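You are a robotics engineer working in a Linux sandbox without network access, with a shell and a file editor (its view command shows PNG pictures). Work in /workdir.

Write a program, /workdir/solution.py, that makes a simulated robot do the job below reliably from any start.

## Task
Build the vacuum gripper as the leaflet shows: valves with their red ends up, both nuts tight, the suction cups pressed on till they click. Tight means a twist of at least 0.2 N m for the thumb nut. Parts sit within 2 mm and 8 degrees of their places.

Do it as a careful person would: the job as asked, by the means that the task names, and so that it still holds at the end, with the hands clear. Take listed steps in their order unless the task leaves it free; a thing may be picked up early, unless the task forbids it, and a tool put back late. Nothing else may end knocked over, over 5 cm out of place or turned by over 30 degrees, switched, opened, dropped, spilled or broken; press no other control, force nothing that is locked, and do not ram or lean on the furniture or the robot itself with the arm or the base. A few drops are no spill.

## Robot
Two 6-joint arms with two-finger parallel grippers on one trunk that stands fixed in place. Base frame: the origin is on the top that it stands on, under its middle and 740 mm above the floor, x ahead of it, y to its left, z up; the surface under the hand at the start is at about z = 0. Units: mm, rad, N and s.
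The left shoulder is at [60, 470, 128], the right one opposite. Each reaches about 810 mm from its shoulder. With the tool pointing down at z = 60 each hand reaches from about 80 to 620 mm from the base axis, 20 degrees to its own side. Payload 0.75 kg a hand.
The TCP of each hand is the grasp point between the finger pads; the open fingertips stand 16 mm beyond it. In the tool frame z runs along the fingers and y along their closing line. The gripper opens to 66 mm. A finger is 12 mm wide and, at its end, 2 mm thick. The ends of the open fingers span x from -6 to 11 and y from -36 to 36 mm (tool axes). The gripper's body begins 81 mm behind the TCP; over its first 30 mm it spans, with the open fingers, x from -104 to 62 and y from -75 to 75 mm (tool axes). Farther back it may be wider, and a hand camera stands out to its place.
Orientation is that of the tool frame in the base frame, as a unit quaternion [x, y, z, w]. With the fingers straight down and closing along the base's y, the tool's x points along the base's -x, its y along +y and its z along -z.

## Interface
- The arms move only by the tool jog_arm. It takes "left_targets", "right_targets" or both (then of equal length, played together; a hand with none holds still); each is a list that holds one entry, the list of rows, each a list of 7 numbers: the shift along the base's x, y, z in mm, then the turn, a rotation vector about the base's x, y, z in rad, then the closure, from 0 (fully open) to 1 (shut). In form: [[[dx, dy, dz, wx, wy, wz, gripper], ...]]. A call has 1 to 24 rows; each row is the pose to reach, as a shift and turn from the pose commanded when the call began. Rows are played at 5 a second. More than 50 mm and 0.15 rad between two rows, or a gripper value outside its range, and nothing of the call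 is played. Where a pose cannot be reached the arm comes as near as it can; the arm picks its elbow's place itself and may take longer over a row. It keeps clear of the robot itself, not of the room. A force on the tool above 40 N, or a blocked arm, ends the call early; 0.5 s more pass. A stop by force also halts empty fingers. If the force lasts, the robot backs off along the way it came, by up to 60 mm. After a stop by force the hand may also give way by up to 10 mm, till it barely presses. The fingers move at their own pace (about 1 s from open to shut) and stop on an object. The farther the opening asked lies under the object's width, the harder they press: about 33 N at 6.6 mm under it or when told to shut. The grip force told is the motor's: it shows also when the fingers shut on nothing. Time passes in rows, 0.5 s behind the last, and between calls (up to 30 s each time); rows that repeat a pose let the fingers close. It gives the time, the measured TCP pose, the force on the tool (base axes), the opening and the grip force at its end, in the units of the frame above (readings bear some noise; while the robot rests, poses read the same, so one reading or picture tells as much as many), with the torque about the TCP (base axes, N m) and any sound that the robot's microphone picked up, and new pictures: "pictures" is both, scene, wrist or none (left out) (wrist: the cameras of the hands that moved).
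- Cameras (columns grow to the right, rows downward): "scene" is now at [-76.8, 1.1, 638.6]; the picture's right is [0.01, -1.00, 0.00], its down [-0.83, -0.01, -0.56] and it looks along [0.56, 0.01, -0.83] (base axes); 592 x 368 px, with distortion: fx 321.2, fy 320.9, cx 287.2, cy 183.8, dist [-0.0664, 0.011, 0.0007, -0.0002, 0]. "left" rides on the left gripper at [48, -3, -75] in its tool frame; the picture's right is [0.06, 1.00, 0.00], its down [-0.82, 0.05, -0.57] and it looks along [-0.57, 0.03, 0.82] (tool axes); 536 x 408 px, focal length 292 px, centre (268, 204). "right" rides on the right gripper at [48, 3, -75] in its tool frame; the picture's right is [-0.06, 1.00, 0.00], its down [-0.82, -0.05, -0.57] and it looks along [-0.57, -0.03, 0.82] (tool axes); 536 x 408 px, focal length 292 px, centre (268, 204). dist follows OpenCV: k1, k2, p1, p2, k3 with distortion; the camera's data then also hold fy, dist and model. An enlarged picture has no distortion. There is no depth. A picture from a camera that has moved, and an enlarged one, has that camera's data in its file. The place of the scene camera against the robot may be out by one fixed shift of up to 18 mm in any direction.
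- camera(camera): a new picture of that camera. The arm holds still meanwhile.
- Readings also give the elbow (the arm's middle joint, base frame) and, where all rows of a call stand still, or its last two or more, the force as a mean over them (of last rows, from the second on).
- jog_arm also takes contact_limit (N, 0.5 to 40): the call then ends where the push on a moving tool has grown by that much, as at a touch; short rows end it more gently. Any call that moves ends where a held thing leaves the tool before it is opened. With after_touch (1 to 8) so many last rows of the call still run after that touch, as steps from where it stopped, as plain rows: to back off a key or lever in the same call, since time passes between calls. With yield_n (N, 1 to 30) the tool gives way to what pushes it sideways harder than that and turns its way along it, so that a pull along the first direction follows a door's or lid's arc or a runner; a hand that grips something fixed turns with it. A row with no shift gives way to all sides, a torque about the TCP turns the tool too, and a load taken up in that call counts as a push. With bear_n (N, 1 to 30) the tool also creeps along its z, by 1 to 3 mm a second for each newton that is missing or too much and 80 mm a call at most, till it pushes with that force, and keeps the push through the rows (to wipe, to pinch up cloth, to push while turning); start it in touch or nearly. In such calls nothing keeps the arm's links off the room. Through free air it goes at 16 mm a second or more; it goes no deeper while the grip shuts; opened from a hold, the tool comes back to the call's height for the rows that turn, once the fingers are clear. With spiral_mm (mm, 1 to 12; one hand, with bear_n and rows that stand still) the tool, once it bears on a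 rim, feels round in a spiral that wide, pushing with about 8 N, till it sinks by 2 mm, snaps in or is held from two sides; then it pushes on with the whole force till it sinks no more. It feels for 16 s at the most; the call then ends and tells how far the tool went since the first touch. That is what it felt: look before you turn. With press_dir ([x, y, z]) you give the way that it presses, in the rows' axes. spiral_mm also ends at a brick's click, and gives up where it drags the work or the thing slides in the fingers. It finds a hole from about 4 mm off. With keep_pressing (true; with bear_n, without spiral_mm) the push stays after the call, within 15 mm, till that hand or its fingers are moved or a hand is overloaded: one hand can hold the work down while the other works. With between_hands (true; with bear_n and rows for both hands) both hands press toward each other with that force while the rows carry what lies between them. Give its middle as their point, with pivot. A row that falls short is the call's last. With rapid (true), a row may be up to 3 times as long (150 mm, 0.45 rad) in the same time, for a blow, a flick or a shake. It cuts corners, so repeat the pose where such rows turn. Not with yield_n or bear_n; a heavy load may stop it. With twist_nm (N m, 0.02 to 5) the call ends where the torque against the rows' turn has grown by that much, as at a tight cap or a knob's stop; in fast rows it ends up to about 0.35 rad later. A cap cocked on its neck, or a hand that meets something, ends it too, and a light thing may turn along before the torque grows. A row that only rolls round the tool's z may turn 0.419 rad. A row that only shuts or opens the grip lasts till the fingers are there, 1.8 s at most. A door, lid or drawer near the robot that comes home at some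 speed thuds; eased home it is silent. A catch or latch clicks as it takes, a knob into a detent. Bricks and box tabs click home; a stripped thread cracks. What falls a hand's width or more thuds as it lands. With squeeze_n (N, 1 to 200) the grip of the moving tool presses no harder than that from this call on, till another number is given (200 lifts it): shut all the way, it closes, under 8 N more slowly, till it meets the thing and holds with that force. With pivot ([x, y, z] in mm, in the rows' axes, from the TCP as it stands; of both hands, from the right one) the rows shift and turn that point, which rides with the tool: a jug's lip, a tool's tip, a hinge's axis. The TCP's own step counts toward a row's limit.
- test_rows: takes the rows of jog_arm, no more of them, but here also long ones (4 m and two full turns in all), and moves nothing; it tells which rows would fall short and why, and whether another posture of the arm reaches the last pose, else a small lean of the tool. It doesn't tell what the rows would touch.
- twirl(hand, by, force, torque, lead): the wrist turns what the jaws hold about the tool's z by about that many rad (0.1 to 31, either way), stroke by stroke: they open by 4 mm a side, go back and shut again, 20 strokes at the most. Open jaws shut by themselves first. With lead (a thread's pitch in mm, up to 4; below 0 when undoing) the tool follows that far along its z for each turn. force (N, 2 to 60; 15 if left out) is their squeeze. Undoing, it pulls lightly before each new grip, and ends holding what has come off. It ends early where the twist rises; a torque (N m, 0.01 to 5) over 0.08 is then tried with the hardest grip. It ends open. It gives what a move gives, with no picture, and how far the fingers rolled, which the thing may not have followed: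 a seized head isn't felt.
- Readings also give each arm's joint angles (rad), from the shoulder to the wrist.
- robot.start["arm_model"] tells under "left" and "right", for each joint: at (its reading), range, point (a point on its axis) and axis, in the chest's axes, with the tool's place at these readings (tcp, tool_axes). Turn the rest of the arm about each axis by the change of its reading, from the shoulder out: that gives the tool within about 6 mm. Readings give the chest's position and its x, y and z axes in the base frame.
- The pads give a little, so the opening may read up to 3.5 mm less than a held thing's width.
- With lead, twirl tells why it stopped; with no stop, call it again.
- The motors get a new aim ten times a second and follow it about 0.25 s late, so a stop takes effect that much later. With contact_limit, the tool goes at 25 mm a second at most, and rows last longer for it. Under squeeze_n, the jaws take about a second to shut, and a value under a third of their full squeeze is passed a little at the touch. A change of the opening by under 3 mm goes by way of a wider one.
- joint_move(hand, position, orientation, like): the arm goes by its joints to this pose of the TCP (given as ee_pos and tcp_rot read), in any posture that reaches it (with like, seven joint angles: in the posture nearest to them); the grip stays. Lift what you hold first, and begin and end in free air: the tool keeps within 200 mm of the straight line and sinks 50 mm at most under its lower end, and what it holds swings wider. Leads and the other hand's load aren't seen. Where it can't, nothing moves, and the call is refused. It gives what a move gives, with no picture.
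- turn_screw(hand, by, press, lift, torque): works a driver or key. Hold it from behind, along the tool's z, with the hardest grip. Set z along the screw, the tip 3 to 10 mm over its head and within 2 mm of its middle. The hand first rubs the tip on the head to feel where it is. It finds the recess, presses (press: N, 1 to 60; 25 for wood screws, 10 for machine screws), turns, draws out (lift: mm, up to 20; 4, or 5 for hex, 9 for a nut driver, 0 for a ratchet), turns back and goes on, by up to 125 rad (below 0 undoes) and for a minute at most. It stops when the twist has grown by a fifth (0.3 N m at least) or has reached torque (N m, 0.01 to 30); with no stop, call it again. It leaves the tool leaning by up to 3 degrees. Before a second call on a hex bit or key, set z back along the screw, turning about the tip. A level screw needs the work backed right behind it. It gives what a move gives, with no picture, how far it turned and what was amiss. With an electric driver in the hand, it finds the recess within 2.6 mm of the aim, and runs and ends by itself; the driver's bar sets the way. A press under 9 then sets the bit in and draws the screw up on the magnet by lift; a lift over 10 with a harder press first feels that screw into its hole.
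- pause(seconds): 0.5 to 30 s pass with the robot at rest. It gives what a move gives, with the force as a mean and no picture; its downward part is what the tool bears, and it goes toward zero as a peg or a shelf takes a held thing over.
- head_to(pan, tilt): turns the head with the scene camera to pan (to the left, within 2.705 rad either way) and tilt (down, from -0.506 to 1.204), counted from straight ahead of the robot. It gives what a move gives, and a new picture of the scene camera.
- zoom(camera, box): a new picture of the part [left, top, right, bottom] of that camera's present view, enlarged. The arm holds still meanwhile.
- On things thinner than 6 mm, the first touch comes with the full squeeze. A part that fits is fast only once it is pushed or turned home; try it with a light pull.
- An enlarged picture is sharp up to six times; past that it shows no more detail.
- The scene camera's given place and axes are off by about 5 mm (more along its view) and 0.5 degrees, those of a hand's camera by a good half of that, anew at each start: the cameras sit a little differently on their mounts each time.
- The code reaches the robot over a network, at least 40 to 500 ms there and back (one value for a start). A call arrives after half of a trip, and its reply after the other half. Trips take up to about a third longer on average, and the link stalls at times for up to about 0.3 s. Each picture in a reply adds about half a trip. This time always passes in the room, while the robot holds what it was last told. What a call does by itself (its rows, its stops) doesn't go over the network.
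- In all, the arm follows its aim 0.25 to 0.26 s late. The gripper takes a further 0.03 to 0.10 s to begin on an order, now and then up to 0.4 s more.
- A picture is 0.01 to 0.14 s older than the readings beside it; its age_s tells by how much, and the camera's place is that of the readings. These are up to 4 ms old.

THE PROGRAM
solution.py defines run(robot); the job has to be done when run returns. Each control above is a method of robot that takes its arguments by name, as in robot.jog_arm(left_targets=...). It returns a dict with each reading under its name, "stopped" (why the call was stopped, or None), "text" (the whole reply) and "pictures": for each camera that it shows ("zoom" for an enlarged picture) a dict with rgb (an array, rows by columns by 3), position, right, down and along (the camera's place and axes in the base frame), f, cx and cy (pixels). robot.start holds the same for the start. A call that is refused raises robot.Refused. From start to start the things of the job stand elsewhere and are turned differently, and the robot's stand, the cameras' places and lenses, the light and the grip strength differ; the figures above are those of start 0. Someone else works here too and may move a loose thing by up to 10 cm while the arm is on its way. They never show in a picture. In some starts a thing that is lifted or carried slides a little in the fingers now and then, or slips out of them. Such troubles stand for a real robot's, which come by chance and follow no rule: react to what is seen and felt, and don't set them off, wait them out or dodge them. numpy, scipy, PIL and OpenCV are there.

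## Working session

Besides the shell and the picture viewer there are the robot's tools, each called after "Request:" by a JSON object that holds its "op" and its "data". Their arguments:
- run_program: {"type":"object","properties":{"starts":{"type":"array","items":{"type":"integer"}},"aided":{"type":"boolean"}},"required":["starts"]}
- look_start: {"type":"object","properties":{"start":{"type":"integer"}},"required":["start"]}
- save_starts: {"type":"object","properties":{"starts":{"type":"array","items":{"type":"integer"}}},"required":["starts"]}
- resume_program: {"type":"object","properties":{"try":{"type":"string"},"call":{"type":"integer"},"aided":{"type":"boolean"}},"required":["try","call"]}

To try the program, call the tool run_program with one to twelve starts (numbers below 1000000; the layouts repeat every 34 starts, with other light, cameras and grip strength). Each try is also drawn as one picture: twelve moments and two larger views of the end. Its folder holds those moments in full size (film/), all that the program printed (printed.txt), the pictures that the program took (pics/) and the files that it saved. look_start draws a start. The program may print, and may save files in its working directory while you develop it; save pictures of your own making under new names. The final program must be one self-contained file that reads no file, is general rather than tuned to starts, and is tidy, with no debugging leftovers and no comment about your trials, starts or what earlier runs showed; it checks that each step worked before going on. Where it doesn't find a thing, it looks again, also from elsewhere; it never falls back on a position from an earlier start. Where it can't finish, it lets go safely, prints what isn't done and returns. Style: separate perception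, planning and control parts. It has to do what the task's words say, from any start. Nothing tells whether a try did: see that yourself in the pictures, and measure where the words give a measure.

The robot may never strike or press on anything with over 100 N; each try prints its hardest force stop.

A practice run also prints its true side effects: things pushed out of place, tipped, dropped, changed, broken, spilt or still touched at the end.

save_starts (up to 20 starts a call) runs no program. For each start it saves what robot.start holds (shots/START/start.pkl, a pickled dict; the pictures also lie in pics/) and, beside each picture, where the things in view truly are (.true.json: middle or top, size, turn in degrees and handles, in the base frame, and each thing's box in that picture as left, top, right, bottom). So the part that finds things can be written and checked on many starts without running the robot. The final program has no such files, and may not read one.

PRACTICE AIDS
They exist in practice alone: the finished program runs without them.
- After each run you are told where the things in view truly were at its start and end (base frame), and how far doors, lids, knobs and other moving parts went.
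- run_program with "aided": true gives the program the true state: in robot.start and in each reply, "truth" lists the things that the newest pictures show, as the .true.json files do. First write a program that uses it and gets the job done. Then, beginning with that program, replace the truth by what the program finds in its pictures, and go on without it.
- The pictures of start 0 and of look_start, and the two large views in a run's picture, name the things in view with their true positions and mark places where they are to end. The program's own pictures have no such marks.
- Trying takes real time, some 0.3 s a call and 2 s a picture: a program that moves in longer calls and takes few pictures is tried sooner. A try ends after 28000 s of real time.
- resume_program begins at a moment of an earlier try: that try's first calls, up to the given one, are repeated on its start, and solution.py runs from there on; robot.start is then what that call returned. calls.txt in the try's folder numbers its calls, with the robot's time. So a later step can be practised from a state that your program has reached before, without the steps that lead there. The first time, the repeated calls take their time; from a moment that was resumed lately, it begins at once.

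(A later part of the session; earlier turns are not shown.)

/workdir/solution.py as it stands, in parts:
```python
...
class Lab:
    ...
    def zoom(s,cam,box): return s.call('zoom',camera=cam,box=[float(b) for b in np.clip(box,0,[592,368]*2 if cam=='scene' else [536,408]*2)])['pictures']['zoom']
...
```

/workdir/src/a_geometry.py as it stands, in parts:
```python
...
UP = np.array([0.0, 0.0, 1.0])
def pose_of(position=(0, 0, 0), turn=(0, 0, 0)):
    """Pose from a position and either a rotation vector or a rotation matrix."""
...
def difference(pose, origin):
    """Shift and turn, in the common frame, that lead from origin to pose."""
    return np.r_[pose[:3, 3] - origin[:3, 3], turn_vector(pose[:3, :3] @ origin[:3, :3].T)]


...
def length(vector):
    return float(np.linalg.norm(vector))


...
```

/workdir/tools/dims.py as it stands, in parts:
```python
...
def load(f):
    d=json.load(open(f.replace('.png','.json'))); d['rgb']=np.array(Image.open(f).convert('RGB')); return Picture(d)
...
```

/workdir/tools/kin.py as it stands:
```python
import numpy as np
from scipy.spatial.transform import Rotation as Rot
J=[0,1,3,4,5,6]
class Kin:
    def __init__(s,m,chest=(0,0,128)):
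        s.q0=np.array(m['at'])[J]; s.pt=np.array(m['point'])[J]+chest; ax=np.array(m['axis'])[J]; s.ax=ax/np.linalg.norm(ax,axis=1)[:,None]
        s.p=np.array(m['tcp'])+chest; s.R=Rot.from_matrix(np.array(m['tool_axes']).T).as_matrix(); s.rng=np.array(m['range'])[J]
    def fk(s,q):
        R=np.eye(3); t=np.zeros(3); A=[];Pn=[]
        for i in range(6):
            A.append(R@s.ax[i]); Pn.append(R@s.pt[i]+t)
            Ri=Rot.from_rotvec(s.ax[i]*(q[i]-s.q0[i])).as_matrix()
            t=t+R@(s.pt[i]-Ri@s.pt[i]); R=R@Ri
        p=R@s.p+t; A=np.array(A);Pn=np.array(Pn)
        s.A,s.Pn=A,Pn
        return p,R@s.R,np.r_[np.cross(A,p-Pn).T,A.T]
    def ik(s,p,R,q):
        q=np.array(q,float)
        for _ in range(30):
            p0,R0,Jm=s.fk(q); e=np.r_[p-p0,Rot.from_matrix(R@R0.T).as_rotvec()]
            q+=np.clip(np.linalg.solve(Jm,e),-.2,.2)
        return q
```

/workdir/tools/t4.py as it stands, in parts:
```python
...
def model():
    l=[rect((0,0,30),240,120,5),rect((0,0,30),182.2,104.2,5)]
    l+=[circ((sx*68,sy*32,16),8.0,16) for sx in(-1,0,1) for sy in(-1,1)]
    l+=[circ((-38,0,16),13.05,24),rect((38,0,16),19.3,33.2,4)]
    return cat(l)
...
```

View /workdir/v/a.png

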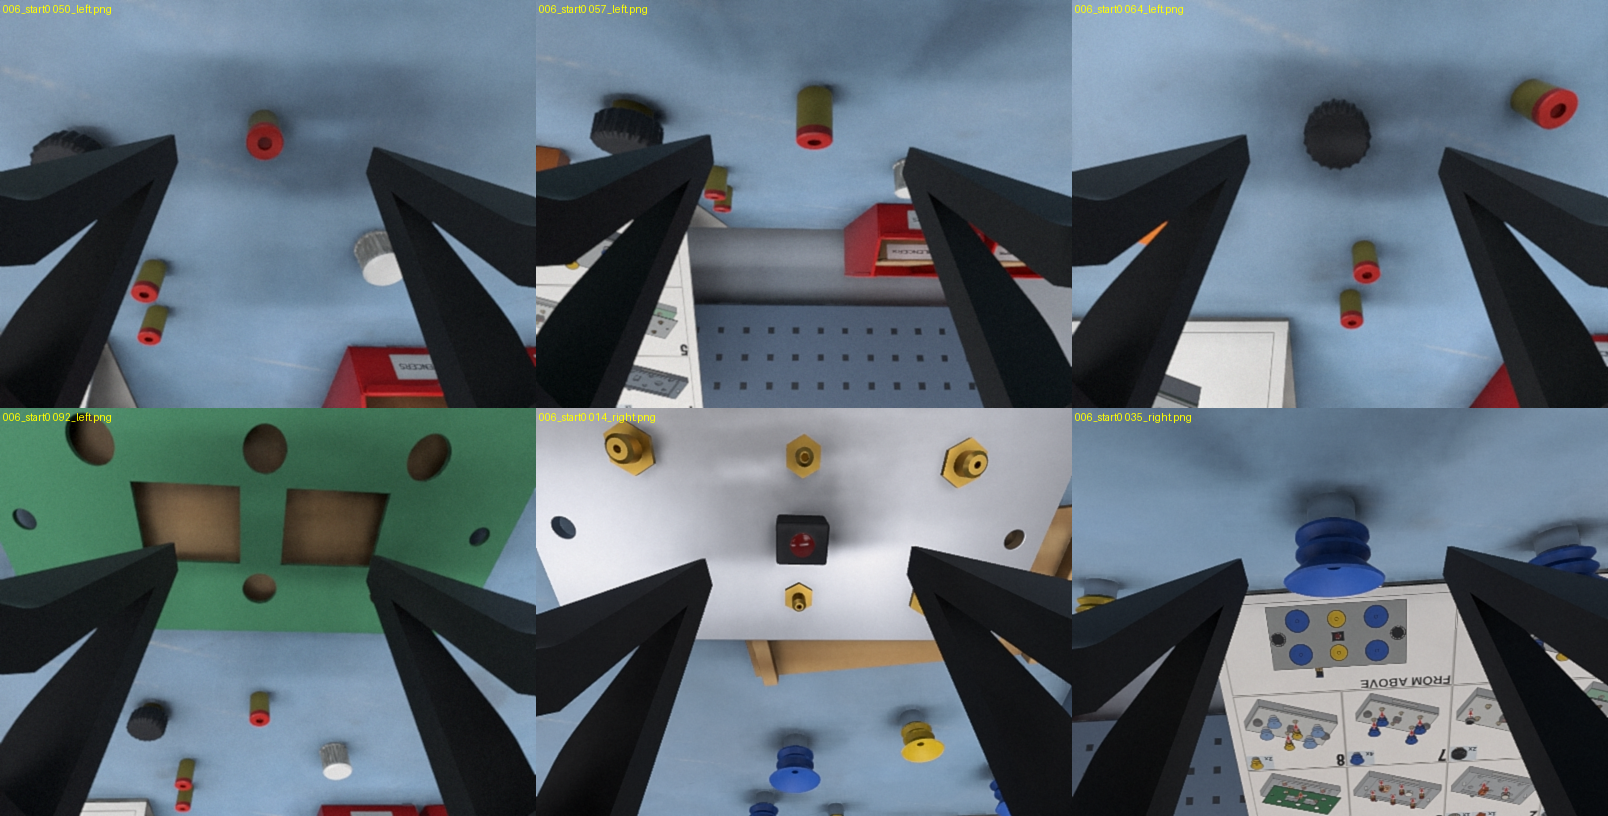

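View /workdir/v/b.png

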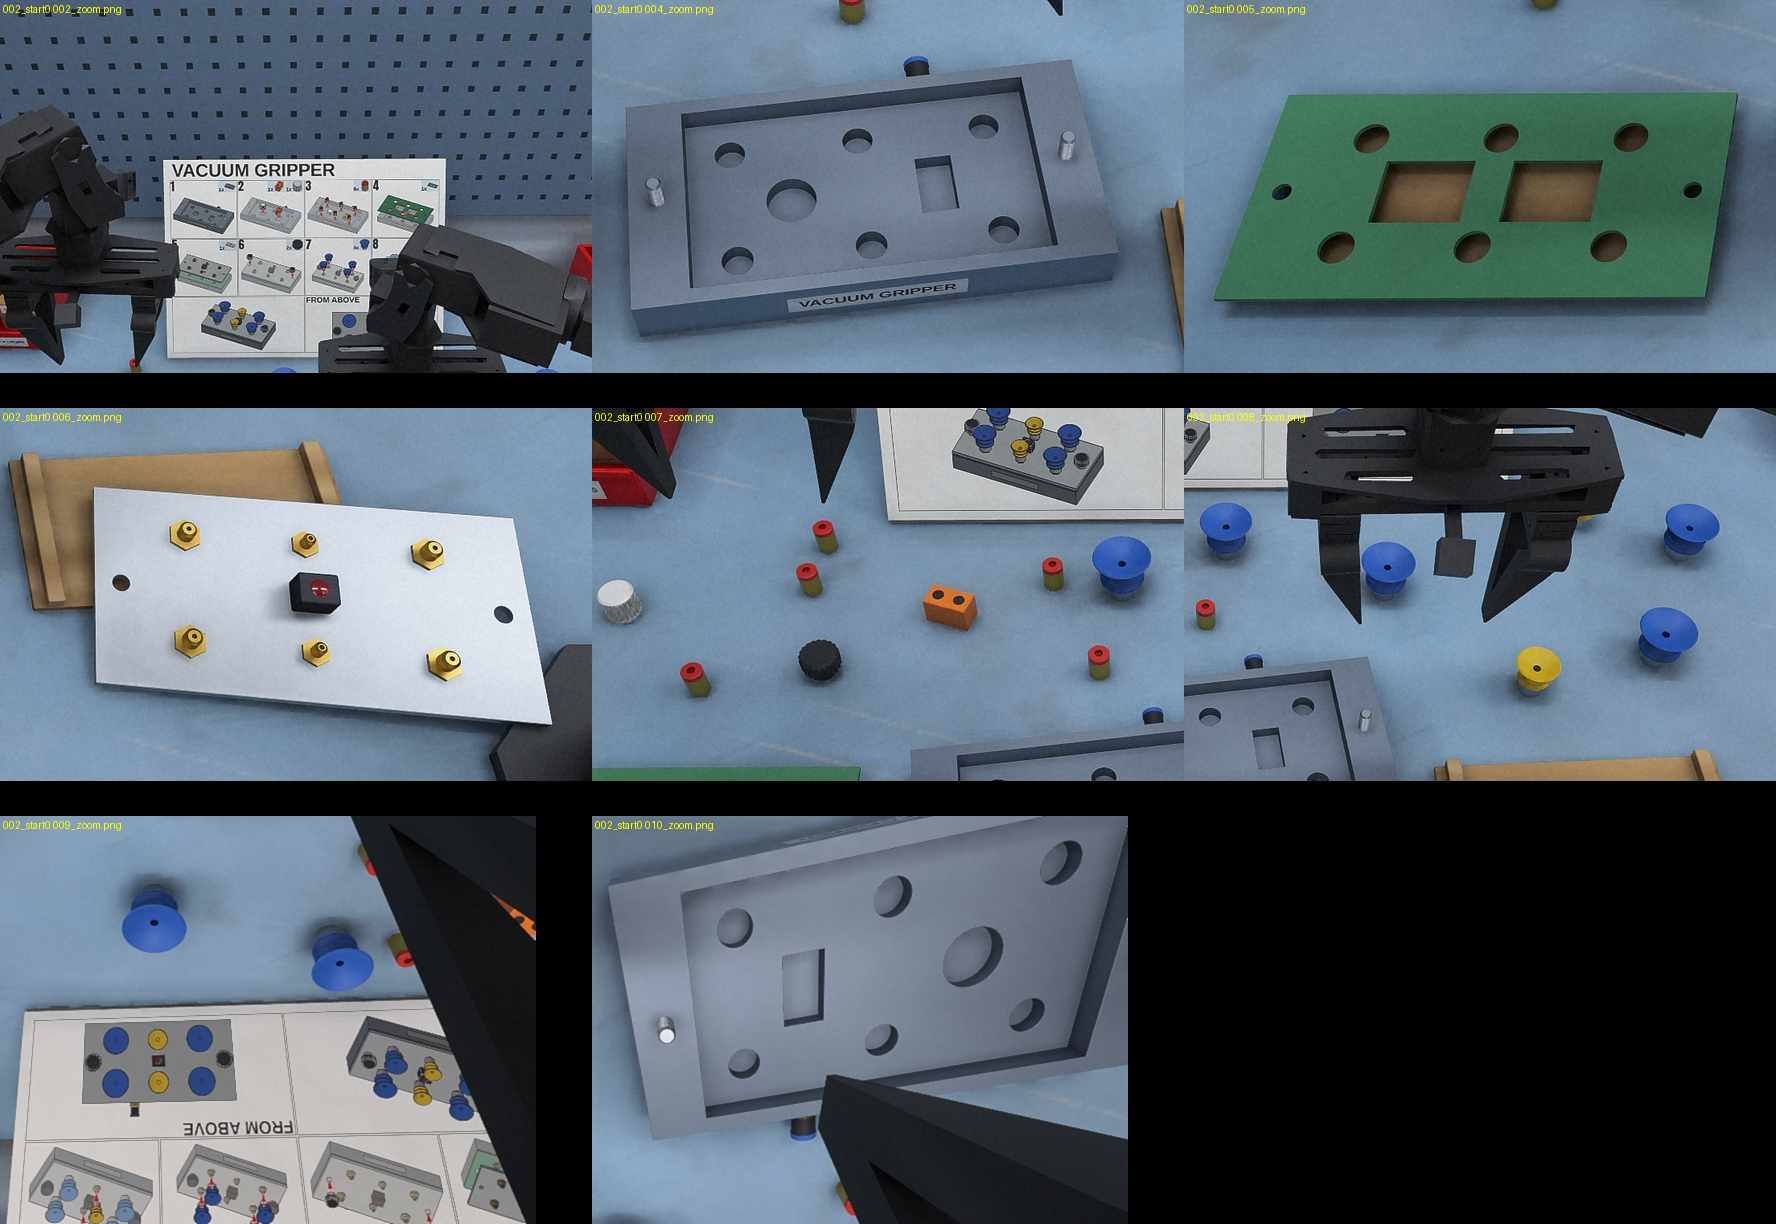

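```bash
cd /workdir; cat > /tmp/k.py <<'E'
import sys,pickle,json; sys.path.insert(0,'tools')
from kin import *
np.set_printoptions(precision=3,suppress=True,linewidth=200)
log=pickle.load(open('runs/006_start0/log.pkl','rb'))
m=log[0][2]['arm_model']
for h in('left','right'):
    K=Kin(m[h]); p,R,_=K.fk(np.zeros(6)); print(h,p,R,K.A,K.Pn,K.rng,sep='\n')
print(m['right'])
E=[]
K=Kin(m['right'])
for n,kw,r in log[:45]:
    if 'right_ee_pos' in r:
        p,R,_=K.fk(np.array(r['right_joint angles'])[J]); E.append(np.r_[p-r['right_ee_pos'],1000*Rot.from_matrix(R@Rot.from_quat(r['right_tcp_rot']).as_matrix().T).as_rotvec()])
print(np.mean(E,0),np.std(E,0))
r=log[14][2]; print({k:v for k,v in r.items() if k not in('truth','pictures')}); print({k:v for k,v in r['pictures']['right'].items() if k!='rgb'})
for s in range(20):
    t=json.load(open(f'shots/{s}/pics/000_scene.true.json'))['things']
    o=[]
    for x in t:
        if x['name'] in('gripper housing','cup plate','fiber gasket'): o.append((x['centre'],x['yaw'],x['tilt'],x['foot_top_z']))
    print(s,o)
E
python /tmp/k.py
```

```text
left
[119.33  469.989 927.89 ]
[[ 1.     0.001 -0.001]
 [-0.001  1.     0.   ]
 [ 0.001 -0.     1.   ]]
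[[ 0.  0. -1.]
 [-0.  1.  0.]
 [-0.  1.  0.]
 [-0.  0. -1.]
 [-0.  1.  0.]
 [ 0.  0. -1.]]
[[ 60.    470.     80.   ]
 [ 60.    470.    128.   ]
 [119.489 470.012 428.045]
 [119.528 470.03  628.118]
 [119.475 469.995 728.068]
 [119.427 469.939 832.879]]
[[-3.054  3.054]
 [-1.815  1.222]
 [ 0.035  3.107]
 [-3.054  3.054]
 [-1.833  2.199]
 [-3.054  3.054]]
right
[ 119.49  -470.065  927.796]
[[ 1.    -0.001 -0.001]
 [ 0.001  1.     0.   ]
 [ 0.001 -0.     1.   ]]
[[ 0.  0.  1.]
 [ 0.  1.  0.]
 [ 0.  1. -0.]
 [-0. -0.  1.]
 [ 0.  1.  0.]
 [ 0.  0.  1.]]
[[  60.    -470.      80.   ]
 [  60.    -470.     128.   ]
 [ 119.522 -470.034  428.069]
 [ 119.57  -470.033  628.116]
 [ 119.591 -470.014  728.072]
 [ 119.558 -470.048  832.784]]
[[-3.054  3.054]
 [-1.815  1.222]
 [ 0.035  3.107]
 [-3.054  3.054]
 [-1.833  2.199]
 [-3.054  3.054]]
{'at': [1.05767, 0.27088, 0.0, 1.25367, 0.00052, 1.63276, 1.05156], 'range': [[-3.05433, 3.05433], [-1.81514, 1.22173], [0.0, 0.0], [0.03491, 3.10669], [-3.05433, 3.05433], [-1.8326, 2.19911], [-3.05433, 3.05433]], 'point': [[60.0, -470.0, -48.0], [60.0, -470.0, 0.0], [60.0, -470.0, 0.0], [127.6, -350.1, 273.2], [225.7, -176.0, 282.4], [274.7, -89.0, 287.0], [273.9, -90.4, 182.3]], 'axis': [[0.0, 0.0, 1.0], [-0.8712, 0.4909, 0.0], [0.0, 0.0, 0.0], [-0.8712, 0.4909, 0.0], [0.4904, 0.8703, 0.0463], [-0.8712, 0.4909, 0.0004], [-0.0081, -0.0135, -0.9999]], 'slides': [False, False, False, False, False, False, False], 'tcp': [273.2, -91.7, 87.3], 'tool_axes': [[-1.0, -0.0052, 0.0074], [-0.0053, 0.9999, -0.0134], [-0.0073, -0.0135, -0.9999]]}
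[ 0.049 -0.068  0.058 -0.031 -0.233 -0.21 ] [0.235 0.22  0.282 0.98  1.034 0.927]
{'stopped': None, 'text': "time_s: 17.6\nleft_ee_pos: [302.2, 420.5, 280.8]\nleft_tcp_rot: [0.0, 1.0, -0.003, -0.005]\nleft_ft_force: [1.6, -0.6, 0.6]\nleft_moment: [0.03, 0.03, 0.0]\nleft_gripper_width: 66.0\nleft_finger_force: 0.0\nleft_joint angles: [0.194, -0.351, 0.0, 1.752, 0.009, 1.749, 0.195]\nleft_elbow: [14.1, 479.1, 430.0]\nright_ee_pos: [184.2, -288.8, 129.9]\nright_tcp_rot: [0.004, 1.0, -0.008, -0.004]\nright_ft_force: [0.0, -0.8, -2.0]\nright_moment: [0.04, -0.01, -0.03]\nright_gripper_width: 66.0\nright_finger_force: 0.1\nright_joint angles: [0.97, -0.393, 0.0, 2.299, 0.0, 1.255, 0.977]\nright_elbow: [26.0, -520.1, 428.0]\nright joints allow a turn about the tool's z of: [2.094, -4.014]\nchest position: [-0.2, 0.2, 128.0]\nchest axes: [[1.0, 0.0, 0.0], [0.0, 1.0, 0.0], [0.0, 0.0, 1.0]]\nhead pan, tilt: [-0.002, 0.901]", 'time_s': 17.6, 'left_ee_pos': [302.2, 420.5, 280.8], 'left_tcp_rot': [0.0, 1.0, -0.003, -0.005], 'left_ft_force': [1.6, -0.6, 0.6], 'left_moment': [0.03, 0.03, 0.0], 'left_gripper_width': 66.0, 'left_finger_force': 0.0, 'left_joint angles': [0.194, -0.351, 0.0, 1.752, 0.009, 1.749, 0.195], 'left_elbow': [14.1, 479.1, 430.0], 'right_ee_pos': [184.2, -288.8, 129.9], 'right_tcp_rot': [0.004, 1.0, -0.008, -0.004], 'right_ft_force': [0.0, -0.8, -2.0], 'right_moment': [0.04, -0.01, -0.03], 'right_gripper_width': 66.0, 'right_finger_force': 0.1, 'right_joint angles': [0.97, -0.393, 0.0, 2.299, 0.0, 1.255, 0.977], 'right_elbow': [26.0, -520.1, 428.0], "right joints allow a turn about the tool's z of": [2.094, -4.014], 'chest position': [-0.2, 0.2, 128.0], 'chest axes': [[1.0, 0.0, 0.0], [0.0, 1.0, 0.0], [0.0, 0.0, 1.0]], 'head pan, tilt': [-0.002, 0.901]}Traceback (most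 recent call last):
  File "/tmp/k.py", line 15, in <module>
    r=log[14][2]; print({k:v for k,v in r.items() if k not in('truth','pictures')}); print({k:v for k,v in r['pictures']['right'].items() if k!='rgb'})
                                                                                                           ~~~~~~~~~~~~~^^^^^^^^^
KeyError: 'right'
```

```bash
cd /workdir; cat > /tmp/k.py <<'E'
import sys,pickle,json; sys.path.insert(0,'tools')
from kin import *
np.set_printoptions(precision=3,suppress=True,linewidth=200)
log=pickle.load(open('runs/006_start0/log.pkl','rb'))
last=None
for n,kw,r in log[:45]:
    if 'right_ee_pos' in r: last=r
    if n=='camera':
        p=r['pictures']['right']; print({k:v for k,v in p.items() if k!='rgb'}, r.get('right_ee_pos'),last['right_ee_pos'])
        break
print({k:v for k,v in log[0][2]['pictures']['scene'].items() if k!='rgb'})
for s in range(20):
    t=json.load(open(f'shots/{s}/pics/000_scene.true.json'))['things']
    o=[]
    for x in t:
        if x['name'] in('gripper housing','cup plate','fiber gasket'): o.append('%s y%d t%d z%s'%([int(v) for v in x['centre'][:2]],x['yaw'],x['tilt'],[int(v) for v in x['foot_top_z']]))
    H=[x for x in t if x['name']=='gripper housing'][0]; a=np.radians(H['yaw']); c=np.array(H['centre'][:2])-10*np.array([-np.sin(a),np.cos(a)])
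    L=c-[60,470]; R=c-[60,-470]
    print(s,*o,'L %d %d R %d %d'%(np.hypot(*L),(H['yaw']-np.degrees(np.arctan2(L[1],L[0]))+90)%180-90,np.hypot(*R),(H['yaw']-np.degrees(np.arctan2(R[1],R[0]))+90)%180-90),sep=' | ')
E
python /tmp/k.py
```

```text
{'position': array([ 138.8, -283.1,  153.9]), 'right': array([0.067, 0.998, 0.   ]), 'down': array([ 0.815, -0.054,  0.576]), 'along': array([ 0.575, -0.038, -0.817]), 'f': 292.5, 'cx': 268.0, 'cy': 204.0, 'age_s': 0.017} None [186.5, -285.1, 78.4]
{'position': array([-76.8,   1.1, 638.6]), 'right': array([ 0.013, -1.   ,  0.   ]), 'down': array([-0.828, -0.011, -0.56 ]), 'along': array([ 0.56 ,  0.008, -0.828]), 'f': 321.2, 'cx': 287.2, 'cy': 183.8, 'fy': 320.9, 'dist': array([-0.066,  0.011,  0.001, -0.   ,  0.   ]), 'model': 'radial', 'age_s': 0.012}
0 | [301, 29] y-83 t0 z[0, 47] | [272, 309] y-90 t0 z[14, 17] | [187, -286] y83 t7 z[0, 47] | L 498 -20 R 548 31
1 | [290, -40] y-90 t0 z[0, 47] | [291, 255] y-94 t0 z[14, 17] | [344, -346] y-96 t0 z[14, 38] | L 555 -23 R 483 27
2 | [277, -30] y-90 t0 z[0, 47] | [209, 267] y-70 t0 z[14, 17] | [140, -280] y5 t5 z[0, 44] | L 541 -22 R 486 25
3 | [290, 60] y-90 t0 z[0, 47] | [218, 345] y-74 t0 z[14, 17] | [179, -252] y-114 t0 z[14, 38] | L 465 -28 R 573 22
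4 | [201, -1] y177 t0 z[0, 47] | [175, 244] y-91 t0 z[14, 17] | [304, -305] y-91 t0 z[14, 38] | L 482 69 R 499 -76
5 | [240, 10] y-90 t0 z[0, 47] | [241, 270] y-92 t0 z[14, 17] | [252, -266] y-87 t0 z[14, 38] | L 490 -20 R 509 19
6 | [245, -42] y65 t0 z[0, 47] | [288, 240] y-92 t0 z[14, 17] | [322, -348] y-77 t0 z[14, 38] | L 551 -45 R 466 0
7 | [263, -39] y-108 t0 z[0, 47] | [285, 245] y-90 t0 z[14, 17] | [299, -417] y123 t6 z[0, 52] | L 541 -38 R 475 6
8 | [204, -43] y115 t0 z[0, 47] | [196, 269] y-108 t0 z[14, 17] | [235, -340] y-98 t0 z[14, 38] | L 531 8 R 457 44
9 | [196, -84] y-5 t0 z[0, 47] | [278, 265] y-101 t0 z[14, 17] | [317, -422] y-110 t0 z[14, 38] | L 579 71 R 399 -75
10 | [240, 69] y-99 t0 z[0, 47] | [270, 366] y-96 t0 z[14, 17] | [167, -220] y67 t4 z[0, 41] | L 434 -32 R 566 8
11 | [165, 66] y84 t0 z[0, 47] | [279, 359] y-83 t0 z[14, 17] | [157, -256] y9 t5 z[0, 41] | L 421 -21 R 547 6
12 | [254, -42] y15 t0 z[0, 47] | [282, 225] y-90 t0 z[14, 17] | [163, -289] y150 t4 z[0, 42] | L 557 84 R 462 -49
13 | [223, -52] y-173 t0 z[0, 47] | [293, 281] y-88 t0 z[14, 17] | [230, -306] y-123 t7 z[0, 49] | L 537 79 R 457 -62
14 | [274, 57] y-106 t0 z[0, 47] | [290, 367] y-87 t0 z[14, 17] | [104, -281] y174 t7 z[0, 47] | L 458 -42 R 567 5
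15 | [220, -67] y-88 t0 z[0, 47] | [229, 259] y-92 t0 z[14, 17] | [235, -325] y-90 t0 z[14, 38] | L 557 -13 R 429 22
16 | [233, 40] y55 t0 z[0, 47] | [285, 345] y-90 t0 z[14, 17] | [158, -208] y-6 t0 z[5, 29] | L 471 -57 R 535 -15
17 | [234, 71] y-7 t0 z[0, 47] | [373, 328] y-96 t0 z[14, 17] | [77, -246] y139 t4 z[0, 41] | L 443 60 R 558 -78
18 | [178, -9] y-107 t0 z[0, 47] | [211, 300] y-93 t0 z[14, 17] | [268, -320] y-84 t0 z[14, 38] | L 488 -29 R 476 -3
19 | [315, 71] y-93 t0 z[0, 47] | [285, 345] y-90 t0 z[14, 17] | [172, -253] y-30 t4 z[0, 40] | L 467 -34 R 594 21
```

```bash
cd /workdir; cat > src/e_kinematics.py <<'E'


# ======================================================================================
# Planning
# ======================================================================================

JOINTS = [0, 1, 3, 4, 5, 6]


def about_z(angle):
    c, s = np.cos(angle), np.sin(angle)
    return np.array([[c, -s, 0], [s, c, 0], [0, 0, 1]])


def about_y(angle):
    c, s = np.cos(angle), np.sin(angle)
    return np.array([[c, 0, s], [0, 1, 0], [-s, 0, c]])


class Kinematics:
    """An arm of waist, shoulder, elbow and a three-axis wrist, as its motors read it.
    With all joints at zero it points straight up; the rolls count anticlockwise."""

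    def __init__(self, model, tcp):
        points = np.array(model["point"], float)[JOINTS] + tcp - model["tcp"]
        axes = np.array(model["axis"], float)[JOINTS]
        self.shoulder, elbow, wrist = points[1], points[2], points[4]
        self.upper, self.fore = length(elbow - self.shoulder), length(wrist - elbow)
        self.hand = length(tcp - wrist)
        self.signs = np.sign([axes[0, 2], 1, 1, axes[3] @ (wrist - elbow), 1,
                              axes[5] @ (tcp - wrist)])
        self.limits = np.sort(np.array(model["range"])[JOINTS] * self.signs[:, None])
        joints = self.from_reading(model["at"])
        upper = about_z(-joints[0]) @ (elbow - self.shoulder)
        self.bend = np.arctan2(upper[0], upper[2]) - joints[1]

    def from_reading(self, reading):
        return np.array(reading, float)[JOINTS] * self.signs

    def links(self, joints):
        """The tool's pose, and each joint's axis and a point on it."""
        waist = about_z(joints[0])
        elbow = self.shoulder + self.upper * waist @ about_y(joints[1] + self.bend)[:, 2]
        forearm = waist @ about_y(joints[1] + joints[2]) @ about_z(joints[3])
        wrist = elbow + self.fore * forearm[:, 2]
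        hand = forearm @ about_y(joints[4]) @ about_z(joints[5])
        axes = np.array([UP, waist[:, 1], waist[:, 1], forearm[:, 2], forearm[:, 1], hand[:, 2]])
        points = np.array([self.shoulder, self.shoulder, elbow, wrist, wrist, wrist])
        return pose_of(wrist + self.hand * hand[:, 2], hand), axes, points

    def forward(self, joints):
        return self.links(joints)[0]

    def jacobian(self, joints):
        pose, axes, points = self.links(joints)
        return np.r_[np.cross(axes, pose[:3, 3] - points).T, axes.T]

    def weight_torques(self, joints):
        """What the arm's own weight puts on each joint, in N m."""
        pose, axes, points = self.links(joints)
        masses = ((0.4 * points[1] + 0.6 * points[2], 0.8, 2),
                  (0.5 * points[2] + 0.5 * points[4], 0.7, 4),
                  (0.5 * points[4] + 0.5 * pose[:3, 3] - 8 * pose[:3, 0], 0.9, 6))
        levers = sum(mass * (place - points) * (np.arange(6) < borne_by)[:, None]
                     for place, mass, borne_by in masses)
        return 9.81e-3 * (axes[:, 1] * levers[:, 0] - axes[:, 0] * levers[:, 1])

    def solve(self, pose):
        """The joints for a pose, with the elbow up and the wrist bent down; None if too far."""
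        reach = pose[:3, 3] - self.hand * pose[:3, 2] - self.shoulder
        cosine = (reach @ reach - self.upper ** 2 - self.fore ** 2) / (2 * self.upper * self.fore)
        if abs(cosine) > 1:
            return None
        fold = np.arccos(cosine)
        waist = np.arctan2(reach[1], reach[0])
        rise = np.arctan2(np.hypot(*reach[:2]), reach[2]) - np.arctan2(
            self.fore * np.sin(fold), self.upper + self.fore * cosine)
        rest = (about_z(waist) @ about_y(rise + fold)).T @ pose[:3, :3]
        return np.array([waist, rise - self.bend, fold + self.bend,
                         np.arctan2(rest[1, 2], rest[0, 2]), np.arccos(np.clip(rest[2, 2], -1, 1)),
                         np.arctan2(rest[2, 1], -rest[2, 0])])
E
cat > exp.py <<'E'
import pickle
def run(robot):
    st=robot.start; out={'model':st['arm_model'],'start':{k:v for k,v in st.items() if k not in('pictures',)},'moves':[],'pics':[]}
    K={};Q={};last=dict(st)
    for h in('left','right'):
        K[h]=Kinematics(st['arm_model'][h],np.array(st[h+'_ee_pos']))
        Q[h]=K[h].solve(pose_of(st[h+'_ee_pos'],Rotation.from_quat(st[h+'_tcp_rot']).as_matrix()))
    def go(T,n=1):
        kw={}
        for h,q in T.items():
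            p0=K[h].forward(Q[h]); kw[h+'_targets']=[[[*map(float,difference(K[h].forward(Q[h]+(q-Q[h])*i/n),p0)),0.] for i in range(1,n+1)]]; Q[h]=np.array(q)
        r=robot.jog_arm(**kw); last.update(r)
        out['moves'].append((dict(Q),{k:v for k,v in r.items() if k not in('pictures','truth','text')}))
    def at(r,az,z,tilt=0): 
        return {h:K[h].solve(pose_of(K[h].shoulder*[1,1,0]+[r*np.cos(az),-s*r*np.sin(az),z],about_z(-s*az)@np.diag([-1.,1,-1])@about_y(-tilt))) for h,s in(('left',1),('right',-1))}
    go(at(245,0.2,280),20)
    r=robot.head_to(pan=0.,tilt=1.0); out['pics'].append(r['pictures']['scene']); out['truth']=r.get('truth')
    for b in([40,50,300,212],[275,50,535,212],[40,185,300,347],[275,185,535,347],[0,0,592,368]):
        out['pics'].append(robot.zoom(camera='scene',box=[float(x) for x in b])['pictures']['zoom'])
    if FULL:
      rng=np.random.default_rng(0)
      for r,z,t in((250,130,0),(420,130,0),(550,130,0),(620,130,.4)):
        T=at(r,0.55,z,t); go(T,20)
        for sg in([1,1,1,1,1,1],[1,-1,1,-1,1,-1]):
          for d in(.04,0,-.04,-.03,-.02,-.01,0,.003,.006,.009):
            go({h:T[h]+d*np.array(sg)*[.4,1,1,.5,.5,.5] for h in T})
    pickle.dump(out,open('rec.pkl','wb'))
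E
(cat src/a_geometry.py src/e_kinematics.py; echo "FULL=True"; cat exp.py) > solution.py
cat > /tmp/k.py <<'E'
import pickle
exec(open('solution.py').read())
st=pickle.load(open('shots/3/start.pkl','rb'))
for h in('left','right'):
    K=Kinematics(st['arm_model'][h],np.array(st[h+'_ee_pos'])); P=pose_of(st[h+'_ee_pos'],Rotation.from_quat(st[h+'_tcp_rot']).as_matrix())
    q=K.from_reading(st[h+'_joint angles']); print(q,K.solve(P),difference(K.forward(q),P),K.bend,K.upper,K.fore,K.hand,K.shoulder,K.weight_torques(q))
E
python /tmp/k.py
```

```text
[-0.881  0.148  1.279 -0.003  1.73  -0.876] [-8.81075907e-01  1.47014355e-01  1.28094935e+00 -1.32499344e-03
  1.72770996e+00 -8.75273768e-01] [-2.45894832e-01 -1.73744732e-01  1.89239184e-01 -2.33786119e-05
  2.11504024e-03  5.57925187e-04] 0.1958779848764288 305.9096925564798 299.98973315765323 199.82427279987792 [ 60.  469.9 128.1] [ 0.00000000e+00  5.77674502e+00  3.67230482e+00 -5.10909244e-02
  3.16250548e-02  7.01644671e-04]
[0.908 0.29  1.227 0.    1.641 0.902] [ 9.08614304e-01  2.88131388e-01  1.22863024e+00 -1.10012739e-03
  1.63921109e+00  9.04546994e-01] [ 0.10412737  0.05134884 -0.33179673 -0.00089971  0.00214491  0.00199069] 0.19604714588759076 305.85848034671204 299.9589805290051 199.72345881242896 [  60.  -470.2  127.9] [ 0.00000000e+00  6.61762684e+00  3.70224933e+00  5.53354783e-02
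  2.93235498e-02 -9.09182918e-04]
```

Request:
{"op": "run_program", "data": {"starts": [1,2,6,7,9,12], "aided": true}}

```text
start 1: the program ran to its end; ended at 97 s after 91 calls; force stops 0; side effects: none; picture: runs/007_start1/film.png
truly, at the start (base frame, mm): gripper housing middle [290.0, -40.0, 24.0], turned -90.0 degrees; check valve middle [139.0, 215.0, 11.0], turned -73.0 degrees; check valve middle [493.0, 141.0, 11.0], turned 61.0 degrees; check valve middle [457.0, 253.0, 11.0], turned -97.0 degrees; check valve middle [441.0, 121.0, 11.0], turned -138.0 degrees; check valve middle [513.0, -124.0, 11.0], turned 161.0 degrees; check valve middle [406.0, 90.0, 11.0], turned 14.0 degrees; filter cartridge middle [430.0, 321.0, 11.0], turned -108.0 degrees; ejector cartridge middle [412.0, 212.0, 11.0], turned 55.0 degrees; fiber gasket middle [291.0, 255.0, 16.0], turned -94.0 degrees; cup plate middle [344.0, -346.0, 26.0], turned -96.0 degrees; thumb nut middle [456.0, -36.0, 10.0], turned -131.0 degrees; thumb nut middle [130.0, -45.0, 10.0], turned -171.0 degrees; large suction cup middle [400.0, 33.0, 18.0], turned 171.0 degrees; large suction cup middle [140.0, -262.0, 18.0], turned 141.0 degrees; large suction cup middle [429.0, -164.0, 18.0], turned 86.0 degrees
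truly, at the end (base frame, mm): gripper housing middle [290.0, -40.0, 24.0], turned -90.0 degrees; check valve middle [139.0, 215.0, 11.0], turned -73.0 degrees; check valve middle [493.0, 141.0, 11.0], turned 61.0 degrees; check valve middle [457.0, 253.0, 11.0], turned -97.0 degrees; check valve middle [441.0, 121.0, 11.0], turned -138.0 degrees; check valve middle [513.0, -124.0, 11.0], turned 161.0 degrees; check valve middle [406.0, 90.0, 11.0], turned 14.0 degrees; filter cartridge middle [430.0, 321.0, 11.0], turned -108.0 degrees; ejector cartridge middle [412.0, 212.0, 11.0], turned 55.0 degrees; fiber gasket middle [291.0, 255.0, 16.0], turned -94.0 degrees; cup plate middle [344.0, -346.0, 26.0], turned -96.0 degrees; thumb nut middle [456.0, -36.0, 10.0], turned -131.0 degrees; thumb nut middle [130.0, -45.0, 10.0], turned -171.0 degrees; large suction cup middle [400.0, 33.0, 18.0], turned 171.0 degrees; large suction cup middle [140.0, -262.0, 18.0], turned 141.0 degrees; large suction cup middle [429.0, -164.0, 18.0], turned 86.0 degrees

start 2: the program ran to its end; ended at 105 s after 91 calls; force stops 0; side effects: none; picture: runs/007_start2/film.png
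truly, at the start (base frame, mm): gripper housing middle [277.0, -30.0, 24.0], turned -90.0 degrees; check valve middle [502.0, 9.0, 11.0], turned 70.0 degrees; check valve middle [399.0, 183.0, 11.0], turned 162.0 degrees; check valve middle [433.0, 221.0, 11.0], turned -59.0 degrees; check valve middle [374.0, 259.0, 11.0], turned 151.0 degrees; check valve middle [464.0, -12.0, 11.0], turned 107.0 degrees; check valve middle [514.0, 267.0, 11.0], turned -123.0 degrees; filter cartridge middle [334.0, 122.0, 11.0], turned 92.0 degrees; ejector cartridge middle [399.0, -33.0, 11.0], turned 0.0 degrees; fiber gasket middle [209.0, 267.0, 16.0], turned -70.0 degrees; cup plate middle [140.0, -280.0, 22.0], turned 5.0 degrees; thumb nut middle [453.0, 84.0, 10.0], turned 58.0 degrees; thumb nut middle [390.0, -323.0, 10.0], turned -11.0 degrees; large suction cup middle [480.0, -192.0, 18.0], turned 169.0 degrees; large suction cup middle [371.0, -203.0, 18.0], turned 122.0 degrees; large suction cup middle [495.0, -258.0, 18.0], turned 14.0 degrees
truly, at the end (base frame, mm): gripper housing middle [277.0, -30.0, 24.0], turned -90.0 degrees; check valve middle [502.0, 9.0, 11.0], turned 70.0 degrees; check valve middle [399.0, 183.0, 11.0], turned 162.0 degrees; check valve middle [433.0, 221.0, 11.0], turned -59.0 degrees; check valve middle [374.0, 259.0, 11.0], turned 151.0 degrees; check valve middle [464.0, -12.0, 11.0], turned 107.0 degrees; check valve middle [514.0, 267.0, 11.0], turned -123.0 degrees; filter cartridge middle [334.0, 122.0, 11.0], turned 92.0 degrees; ejector cartridge middle [399.0, -33.0, 11.0], turned 0.0 degrees; fiber gasket middle [209.0, 267.0, 16.0], turned -70.0 degrees; cup plate middle [140.0, -280.0, 22.0], turned 5.0 degrees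; thumb nut middle [453.0, 84.0, 10.0], turned 58.0 degrees; thumb nut middle [390.0, -323.0, 10.0], turned -11.0 degrees; large suction cup middle [480.0, -192.0, 18.0], turned 169.0 degrees; large suction cup middle [371.0, -203.0, 18.0], turned 122.0 degrees; large suction cup middle [495.0, -258.0, 18.0], turned 14.0 degrees

start 6: the program ran to its end; ended at 127 s after 91 calls; force stops 0; side effects: none; picture: runs/007_start6/film.png
truly, at the start (base frame, mm): gripper housing middle [245.0, -42.0, 24.0], turned 65.0 degrees; check valve middle [394.0, -141.0, 11.0], turned 81.0 degrees; check valve middle [128.0, 188.0, 11.0], turned 27.0 degrees; check valve middle [439.0, 223.0, 11.0], turned -104.0 degrees; check valve middle [476.0, -21.0, 11.0], turned 103.0 degrees; check valve middle [403.0, 92.0, 11.0], turned -32.0 degrees; check valve middle [512.0, 173.0, 11.0], turned 126.0 degrees; filter cartridge middle [440.0, 347.0, 11.0], turned 150.0 degrees; ejector cartridge middle [392.0, 207.0, 11.0], turned 94.0 degrees; fiber gasket middle [288.0, 240.0, 16.0], turned -92.0 degrees; cup plate middle [322.0, -348.0, 26.0], turned -77.0 degrees; thumb nut middle [495.0, 27.0, 10.0], turned 135.0 degrees; thumb nut middle [386.0, 161.0, 10.0], turned -18.0 degrees; large suction cup middle [469.0, -343.0, 18.0], turned -83.0 degrees; large suction cup middle [403.0, -1.0, 18.0], turned -3.0 degrees; large suction cup middle [425.0, -68.0, 18.0], turned 5.0 degrees
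truly, at the end (base frame, mm): gripper housing middle [245.0, -42.0, 24.0], turned 65.0 degrees; check valve middle [394.0, -141.0, 11.0], turned 81.0 degrees; check valve middle [128.0, 188.0, 11.0], turned 27.0 degrees; check valve middle [439.0, 223.0, 11.0], turned -104.0 degrees; check valve middle [476.0, -21.0, 11.0], turned 103.0 degrees; check valve middle [403.0, 92.0, 11.0], turned -32.0 degrees; check valve middle [512.0, 173.0, 11.0], turned 126.0 degrees; filter cartridge middle [440.0, 347.0, 11.0], turned 150.0 degrees; ejector cartridge middle [392.0, 207.0, 11.0], turned 94.0 degrees; fiber gasket middle [288.0, 240.0, 16.0], turned -92.0 degrees; cup plate middle [322.0, -348.0, 26.0], turned -77.0 degrees; thumb nut middle [495.0, 27.0, 10.0], turned 135.0 degrees; thumb nut middle [386.0, 161.0, 10.0], turned -18.0 degrees; large suction cup middle [469.0, -343.0, 18.0], turned -83.0 degrees; large suction cup middle [403.0, -1.0, 18.0], turned -3.0 degrees; large suction cup middle [425.0, -68.0, 18.0], turned 5.0 degrees

start 7: the program ran to its end; ended at 104 s after 91 calls; force stops 0; side effects: none; picture: runs/007_start7/film.png
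truly, at the start (base frame, mm): gripper housing middle [263.0, -39.0, 24.0], turned -108.0 degrees; check valve middle [408.0, 229.0, 11.0], turned 21.0 degrees; check valve middle [449.0, 100.0, 11.0], turned 92.0 degrees; check valve middle [401.0, 35.0, 11.0], turned 21.0 degrees; check valve middle [434.0, 165.0, 11.0], turned -124.0 degrees; check valve middle [442.0, 35.0, 11.0], turned -125.0 degrees; check valve middle [480.0, 214.0, 11.0], turned -129.0 degrees; filter cartridge middle [581.0, 298.0, 11.0], turned -121.0 degrees; ejector cartridge middle [429.0, 348.0, 11.0], turned -150.0 degrees; fiber gasket middle [285.0, 245.0, 16.0], turned -90.0 degrees; cup plate middle [299.0, -417.0, 26.0], turned 123.0 degrees; thumb nut middle [124.0, 107.0, 10.0], turned -117.0 degrees; thumb nut middle [482.0, -22.0, 10.0], turned 177.0 degrees; large suction cup middle [470.0, -167.0, 18.0], turned 0.0 degrees; large suction cup middle [482.0, -290.0, 18.0], turned 179.0 degrees; large suction cup middle [482.0, -85.0, 18.0], turned 46.0 degrees
truly, at the end (base frame, mm): gripper housing middle [263.0, -39.0, 24.0], turned -108.0 degrees; check valve middle [408.0, 229.0, 11.0], turned 21.0 degrees; check valve middle [449.0, 100.0, 11.0], turned 92.0 degrees; check valve middle [401.0, 35.0, 11.0], turned 21.0 degrees; check valve middle [434.0, 165.0, 11.0], turned -124.0 degrees; check valve middle [442.0, 35.0, 11.0], turned -125.0 degrees; check valve middle [480.0, 214.0, 11.0], turned -129.0 degrees; filter cartridge middle [581.0, 298.0, 11.0], turned -121.0 degrees; ejector cartridge middle [429.0, 348.0, 11.0], turned -150.0 degrees; fiber gasket middle [285.0, 245.0, 16.0], turned -90.0 degrees; cup plate middle [299.0, -417.0, 26.0], turned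 123.0 degrees; thumb nut middle [124.0, 107.0, 10.0], turned -117.0 degrees; thumb nut middle [482.0, -22.0, 10.0], turned 177.0 degrees; large suction cup middle [470.0, -167.0, 18.0], turned 0.0 degrees; large suction cup middle [482.0, -290.0, 18.0], turned 179.0 degrees; large suction cup middle [482.0, -85.0, 18.0], turned 46.0 degrees

start 9: the program ran to its end; ended at 106 s after 91 calls; force stops 0; side effects: none; picture: runs/007_start9/film.png
truly, at the start (base frame, mm): gripper housing middle [196.0, -84.0, 24.0], turned -5.0 degrees; check valve middle [185.0, 50.0, 11.0], turned -33.0 degrees; check valve middle [355.0, -82.0, 11.0], turned -7.0 degrees; check valve middle [360.0, 20.0, 11.0], turned 143.0 degrees; check valve middle [463.0, 339.0, 11.0], turned -166.0 degrees; check valve middle [279.0, 94.0, 11.0], turned 109.0 degrees; check valve middle [455.0, 91.0, 11.0], turned -18.0 degrees; filter cartridge middle [414.0, 138.0, 11.0], turned 79.0 degrees; ejector cartridge middle [429.0, -3.0, 11.0], turned 17.0 degrees; fiber gasket middle [278.0, 265.0, 16.0], turned -101.0 degrees; cup plate middle [317.0, -422.0, 26.0], turned -110.0 degrees; thumb nut middle [227.0, 58.0, 10.0], turned 13.0 degrees; thumb nut middle [363.0, -141.0, 10.0], turned -63.0 degrees; large suction cup middle [490.0, 33.0, 18.0], turned 16.0 degrees; large suction cup middle [425.0, -224.0, 18.0], turned -2.0 degrees; large suction cup middle [440.0, -158.0, 18.0], turned 117.0 degrees
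truly, at the end (base frame, mm): gripper housing middle [196.0, -84.0, 24.0], turned -5.0 degrees; check valve middle [185.0, 50.0, 11.0], turned -33.0 degrees; check valve middle [355.0, -82.0, 11.0], turned -7.0 degrees; check valve middle [360.0, 20.0, 11.0], turned 143.0 degrees; check valve middle [463.0, 339.0, 11.0], turned -166.0 degrees; check valve middle [279.0, 94.0, 11.0], turned 109.0 degrees; check valve middle [455.0, 91.0, 11.0], turned -18.0 degrees; filter cartridge middle [414.0, 138.0, 11.0], turned 79.0 degrees; ejector cartridge middle [429.0, -3.0, 11.0], turned 17.0 degrees; fiber gasket middle [278.0, 265.0, 16.0], turned -101.0 degrees; cup plate middle [317.0, -422.0, 26.0], turned -110.0 degrees; thumb nut middle [227.0, 58.0, 10.0], turned 13.0 degrees; thumb nut middle [363.0, -141.0, 10.0], turned -63.0 degrees; large suction cup middle [490.0, 33.0, 18.0], turned 16.0 degrees; large suction cup middle [425.0, -224.0, 18.0], turned -2.0 degrees; large suction cup middle [440.0, -158.0, 18.0], turned 117.0 degrees

start 12: the program ran to its end; ended at 104 s after 91 calls; force stops 0; side effects: none; picture: runs/007_start12/film.png
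truly, at the start (base frame, mm): gripper housing middle [254.0, -42.0, 24.0], turned 15.0 degrees; check valve middle [451.0, 190.0, 11.0], turned 179.0 degrees; check valve middle [549.0, 286.0, 11.0], turned -105.0 degrees; check valve middle [392.0, 163.0, 11.0], turned 44.0 degrees; check valve middle [460.0, 96.0, 11.0], turned -67.0 degrees; check valve middle [435.0, 293.0, 11.0], turned -131.0 degrees; check valve middle [476.0, 236.0, 11.0], turned -50.0 degrees; filter cartridge middle [434.0, 241.0, 11.0], turned 109.0 degrees; ejector cartridge middle [307.0, 413.0, 11.0], turned 91.0 degrees; fiber gasket middle [282.0, 225.0, 16.0], turned -90.0 degrees; cup plate middle [163.0, -289.0, 21.0], turned 150.0 degrees; thumb nut middle [174.0, 113.0, 10.0], turned 160.0 degrees; thumb nut middle [489.0, -223.0, 10.0], turned -129.0 degrees; large suction cup middle [495.0, -137.0, 18.0], turned -81.0 degrees; large suction cup middle [401.0, -232.0, 18.0], turned 107.0 degrees; large suction cup middle [385.0, -457.0, 18.0], turned -146.0 degrees
truly, at the end (base frame, mm): gripper housing middle [254.0, -42.0, 24.0], turned 15.0 degrees; check valve middle [451.0, 190.0, 11.0], turned 179.0 degrees; check valve middle [549.0, 286.0, 11.0], turned -105.0 degrees; check valve middle [392.0, 163.0, 11.0], turned 44.0 degrees; check valve middle [460.0, 96.0, 11.0], turned -67.0 degrees; check valve middle [435.0, 293.0, 11.0], turned -131.0 degrees; check valve middle [476.0, 236.0, 11.0], turned -50.0 degrees; filter cartridge middle [434.0, 241.0, 11.0], turned 109.0 degrees; ejector cartridge middle [307.0, 413.0, 11.0], turned 91.0 degrees; fiber gasket middle [282.0, 225.0, 16.0], turned -90.0 degrees; cup plate middle [163.0, -289.0, 21.0], turned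 150.0 degrees; thumb nut middle [174.0, 113.0, 10.0], turned 160.0 degrees; thumb nut middle [489.0, -223.0, 10.0], turned -129.0 degrees; large suction cup middle [495.0, -137.0, 18.0], turned -81.0 degrees; large suction cup middle [401.0, -232.0, 18.0], turned 107.0 degrees; large suction cup middle [385.0, -457.0, 18.0], turned -146.0 degrees
```

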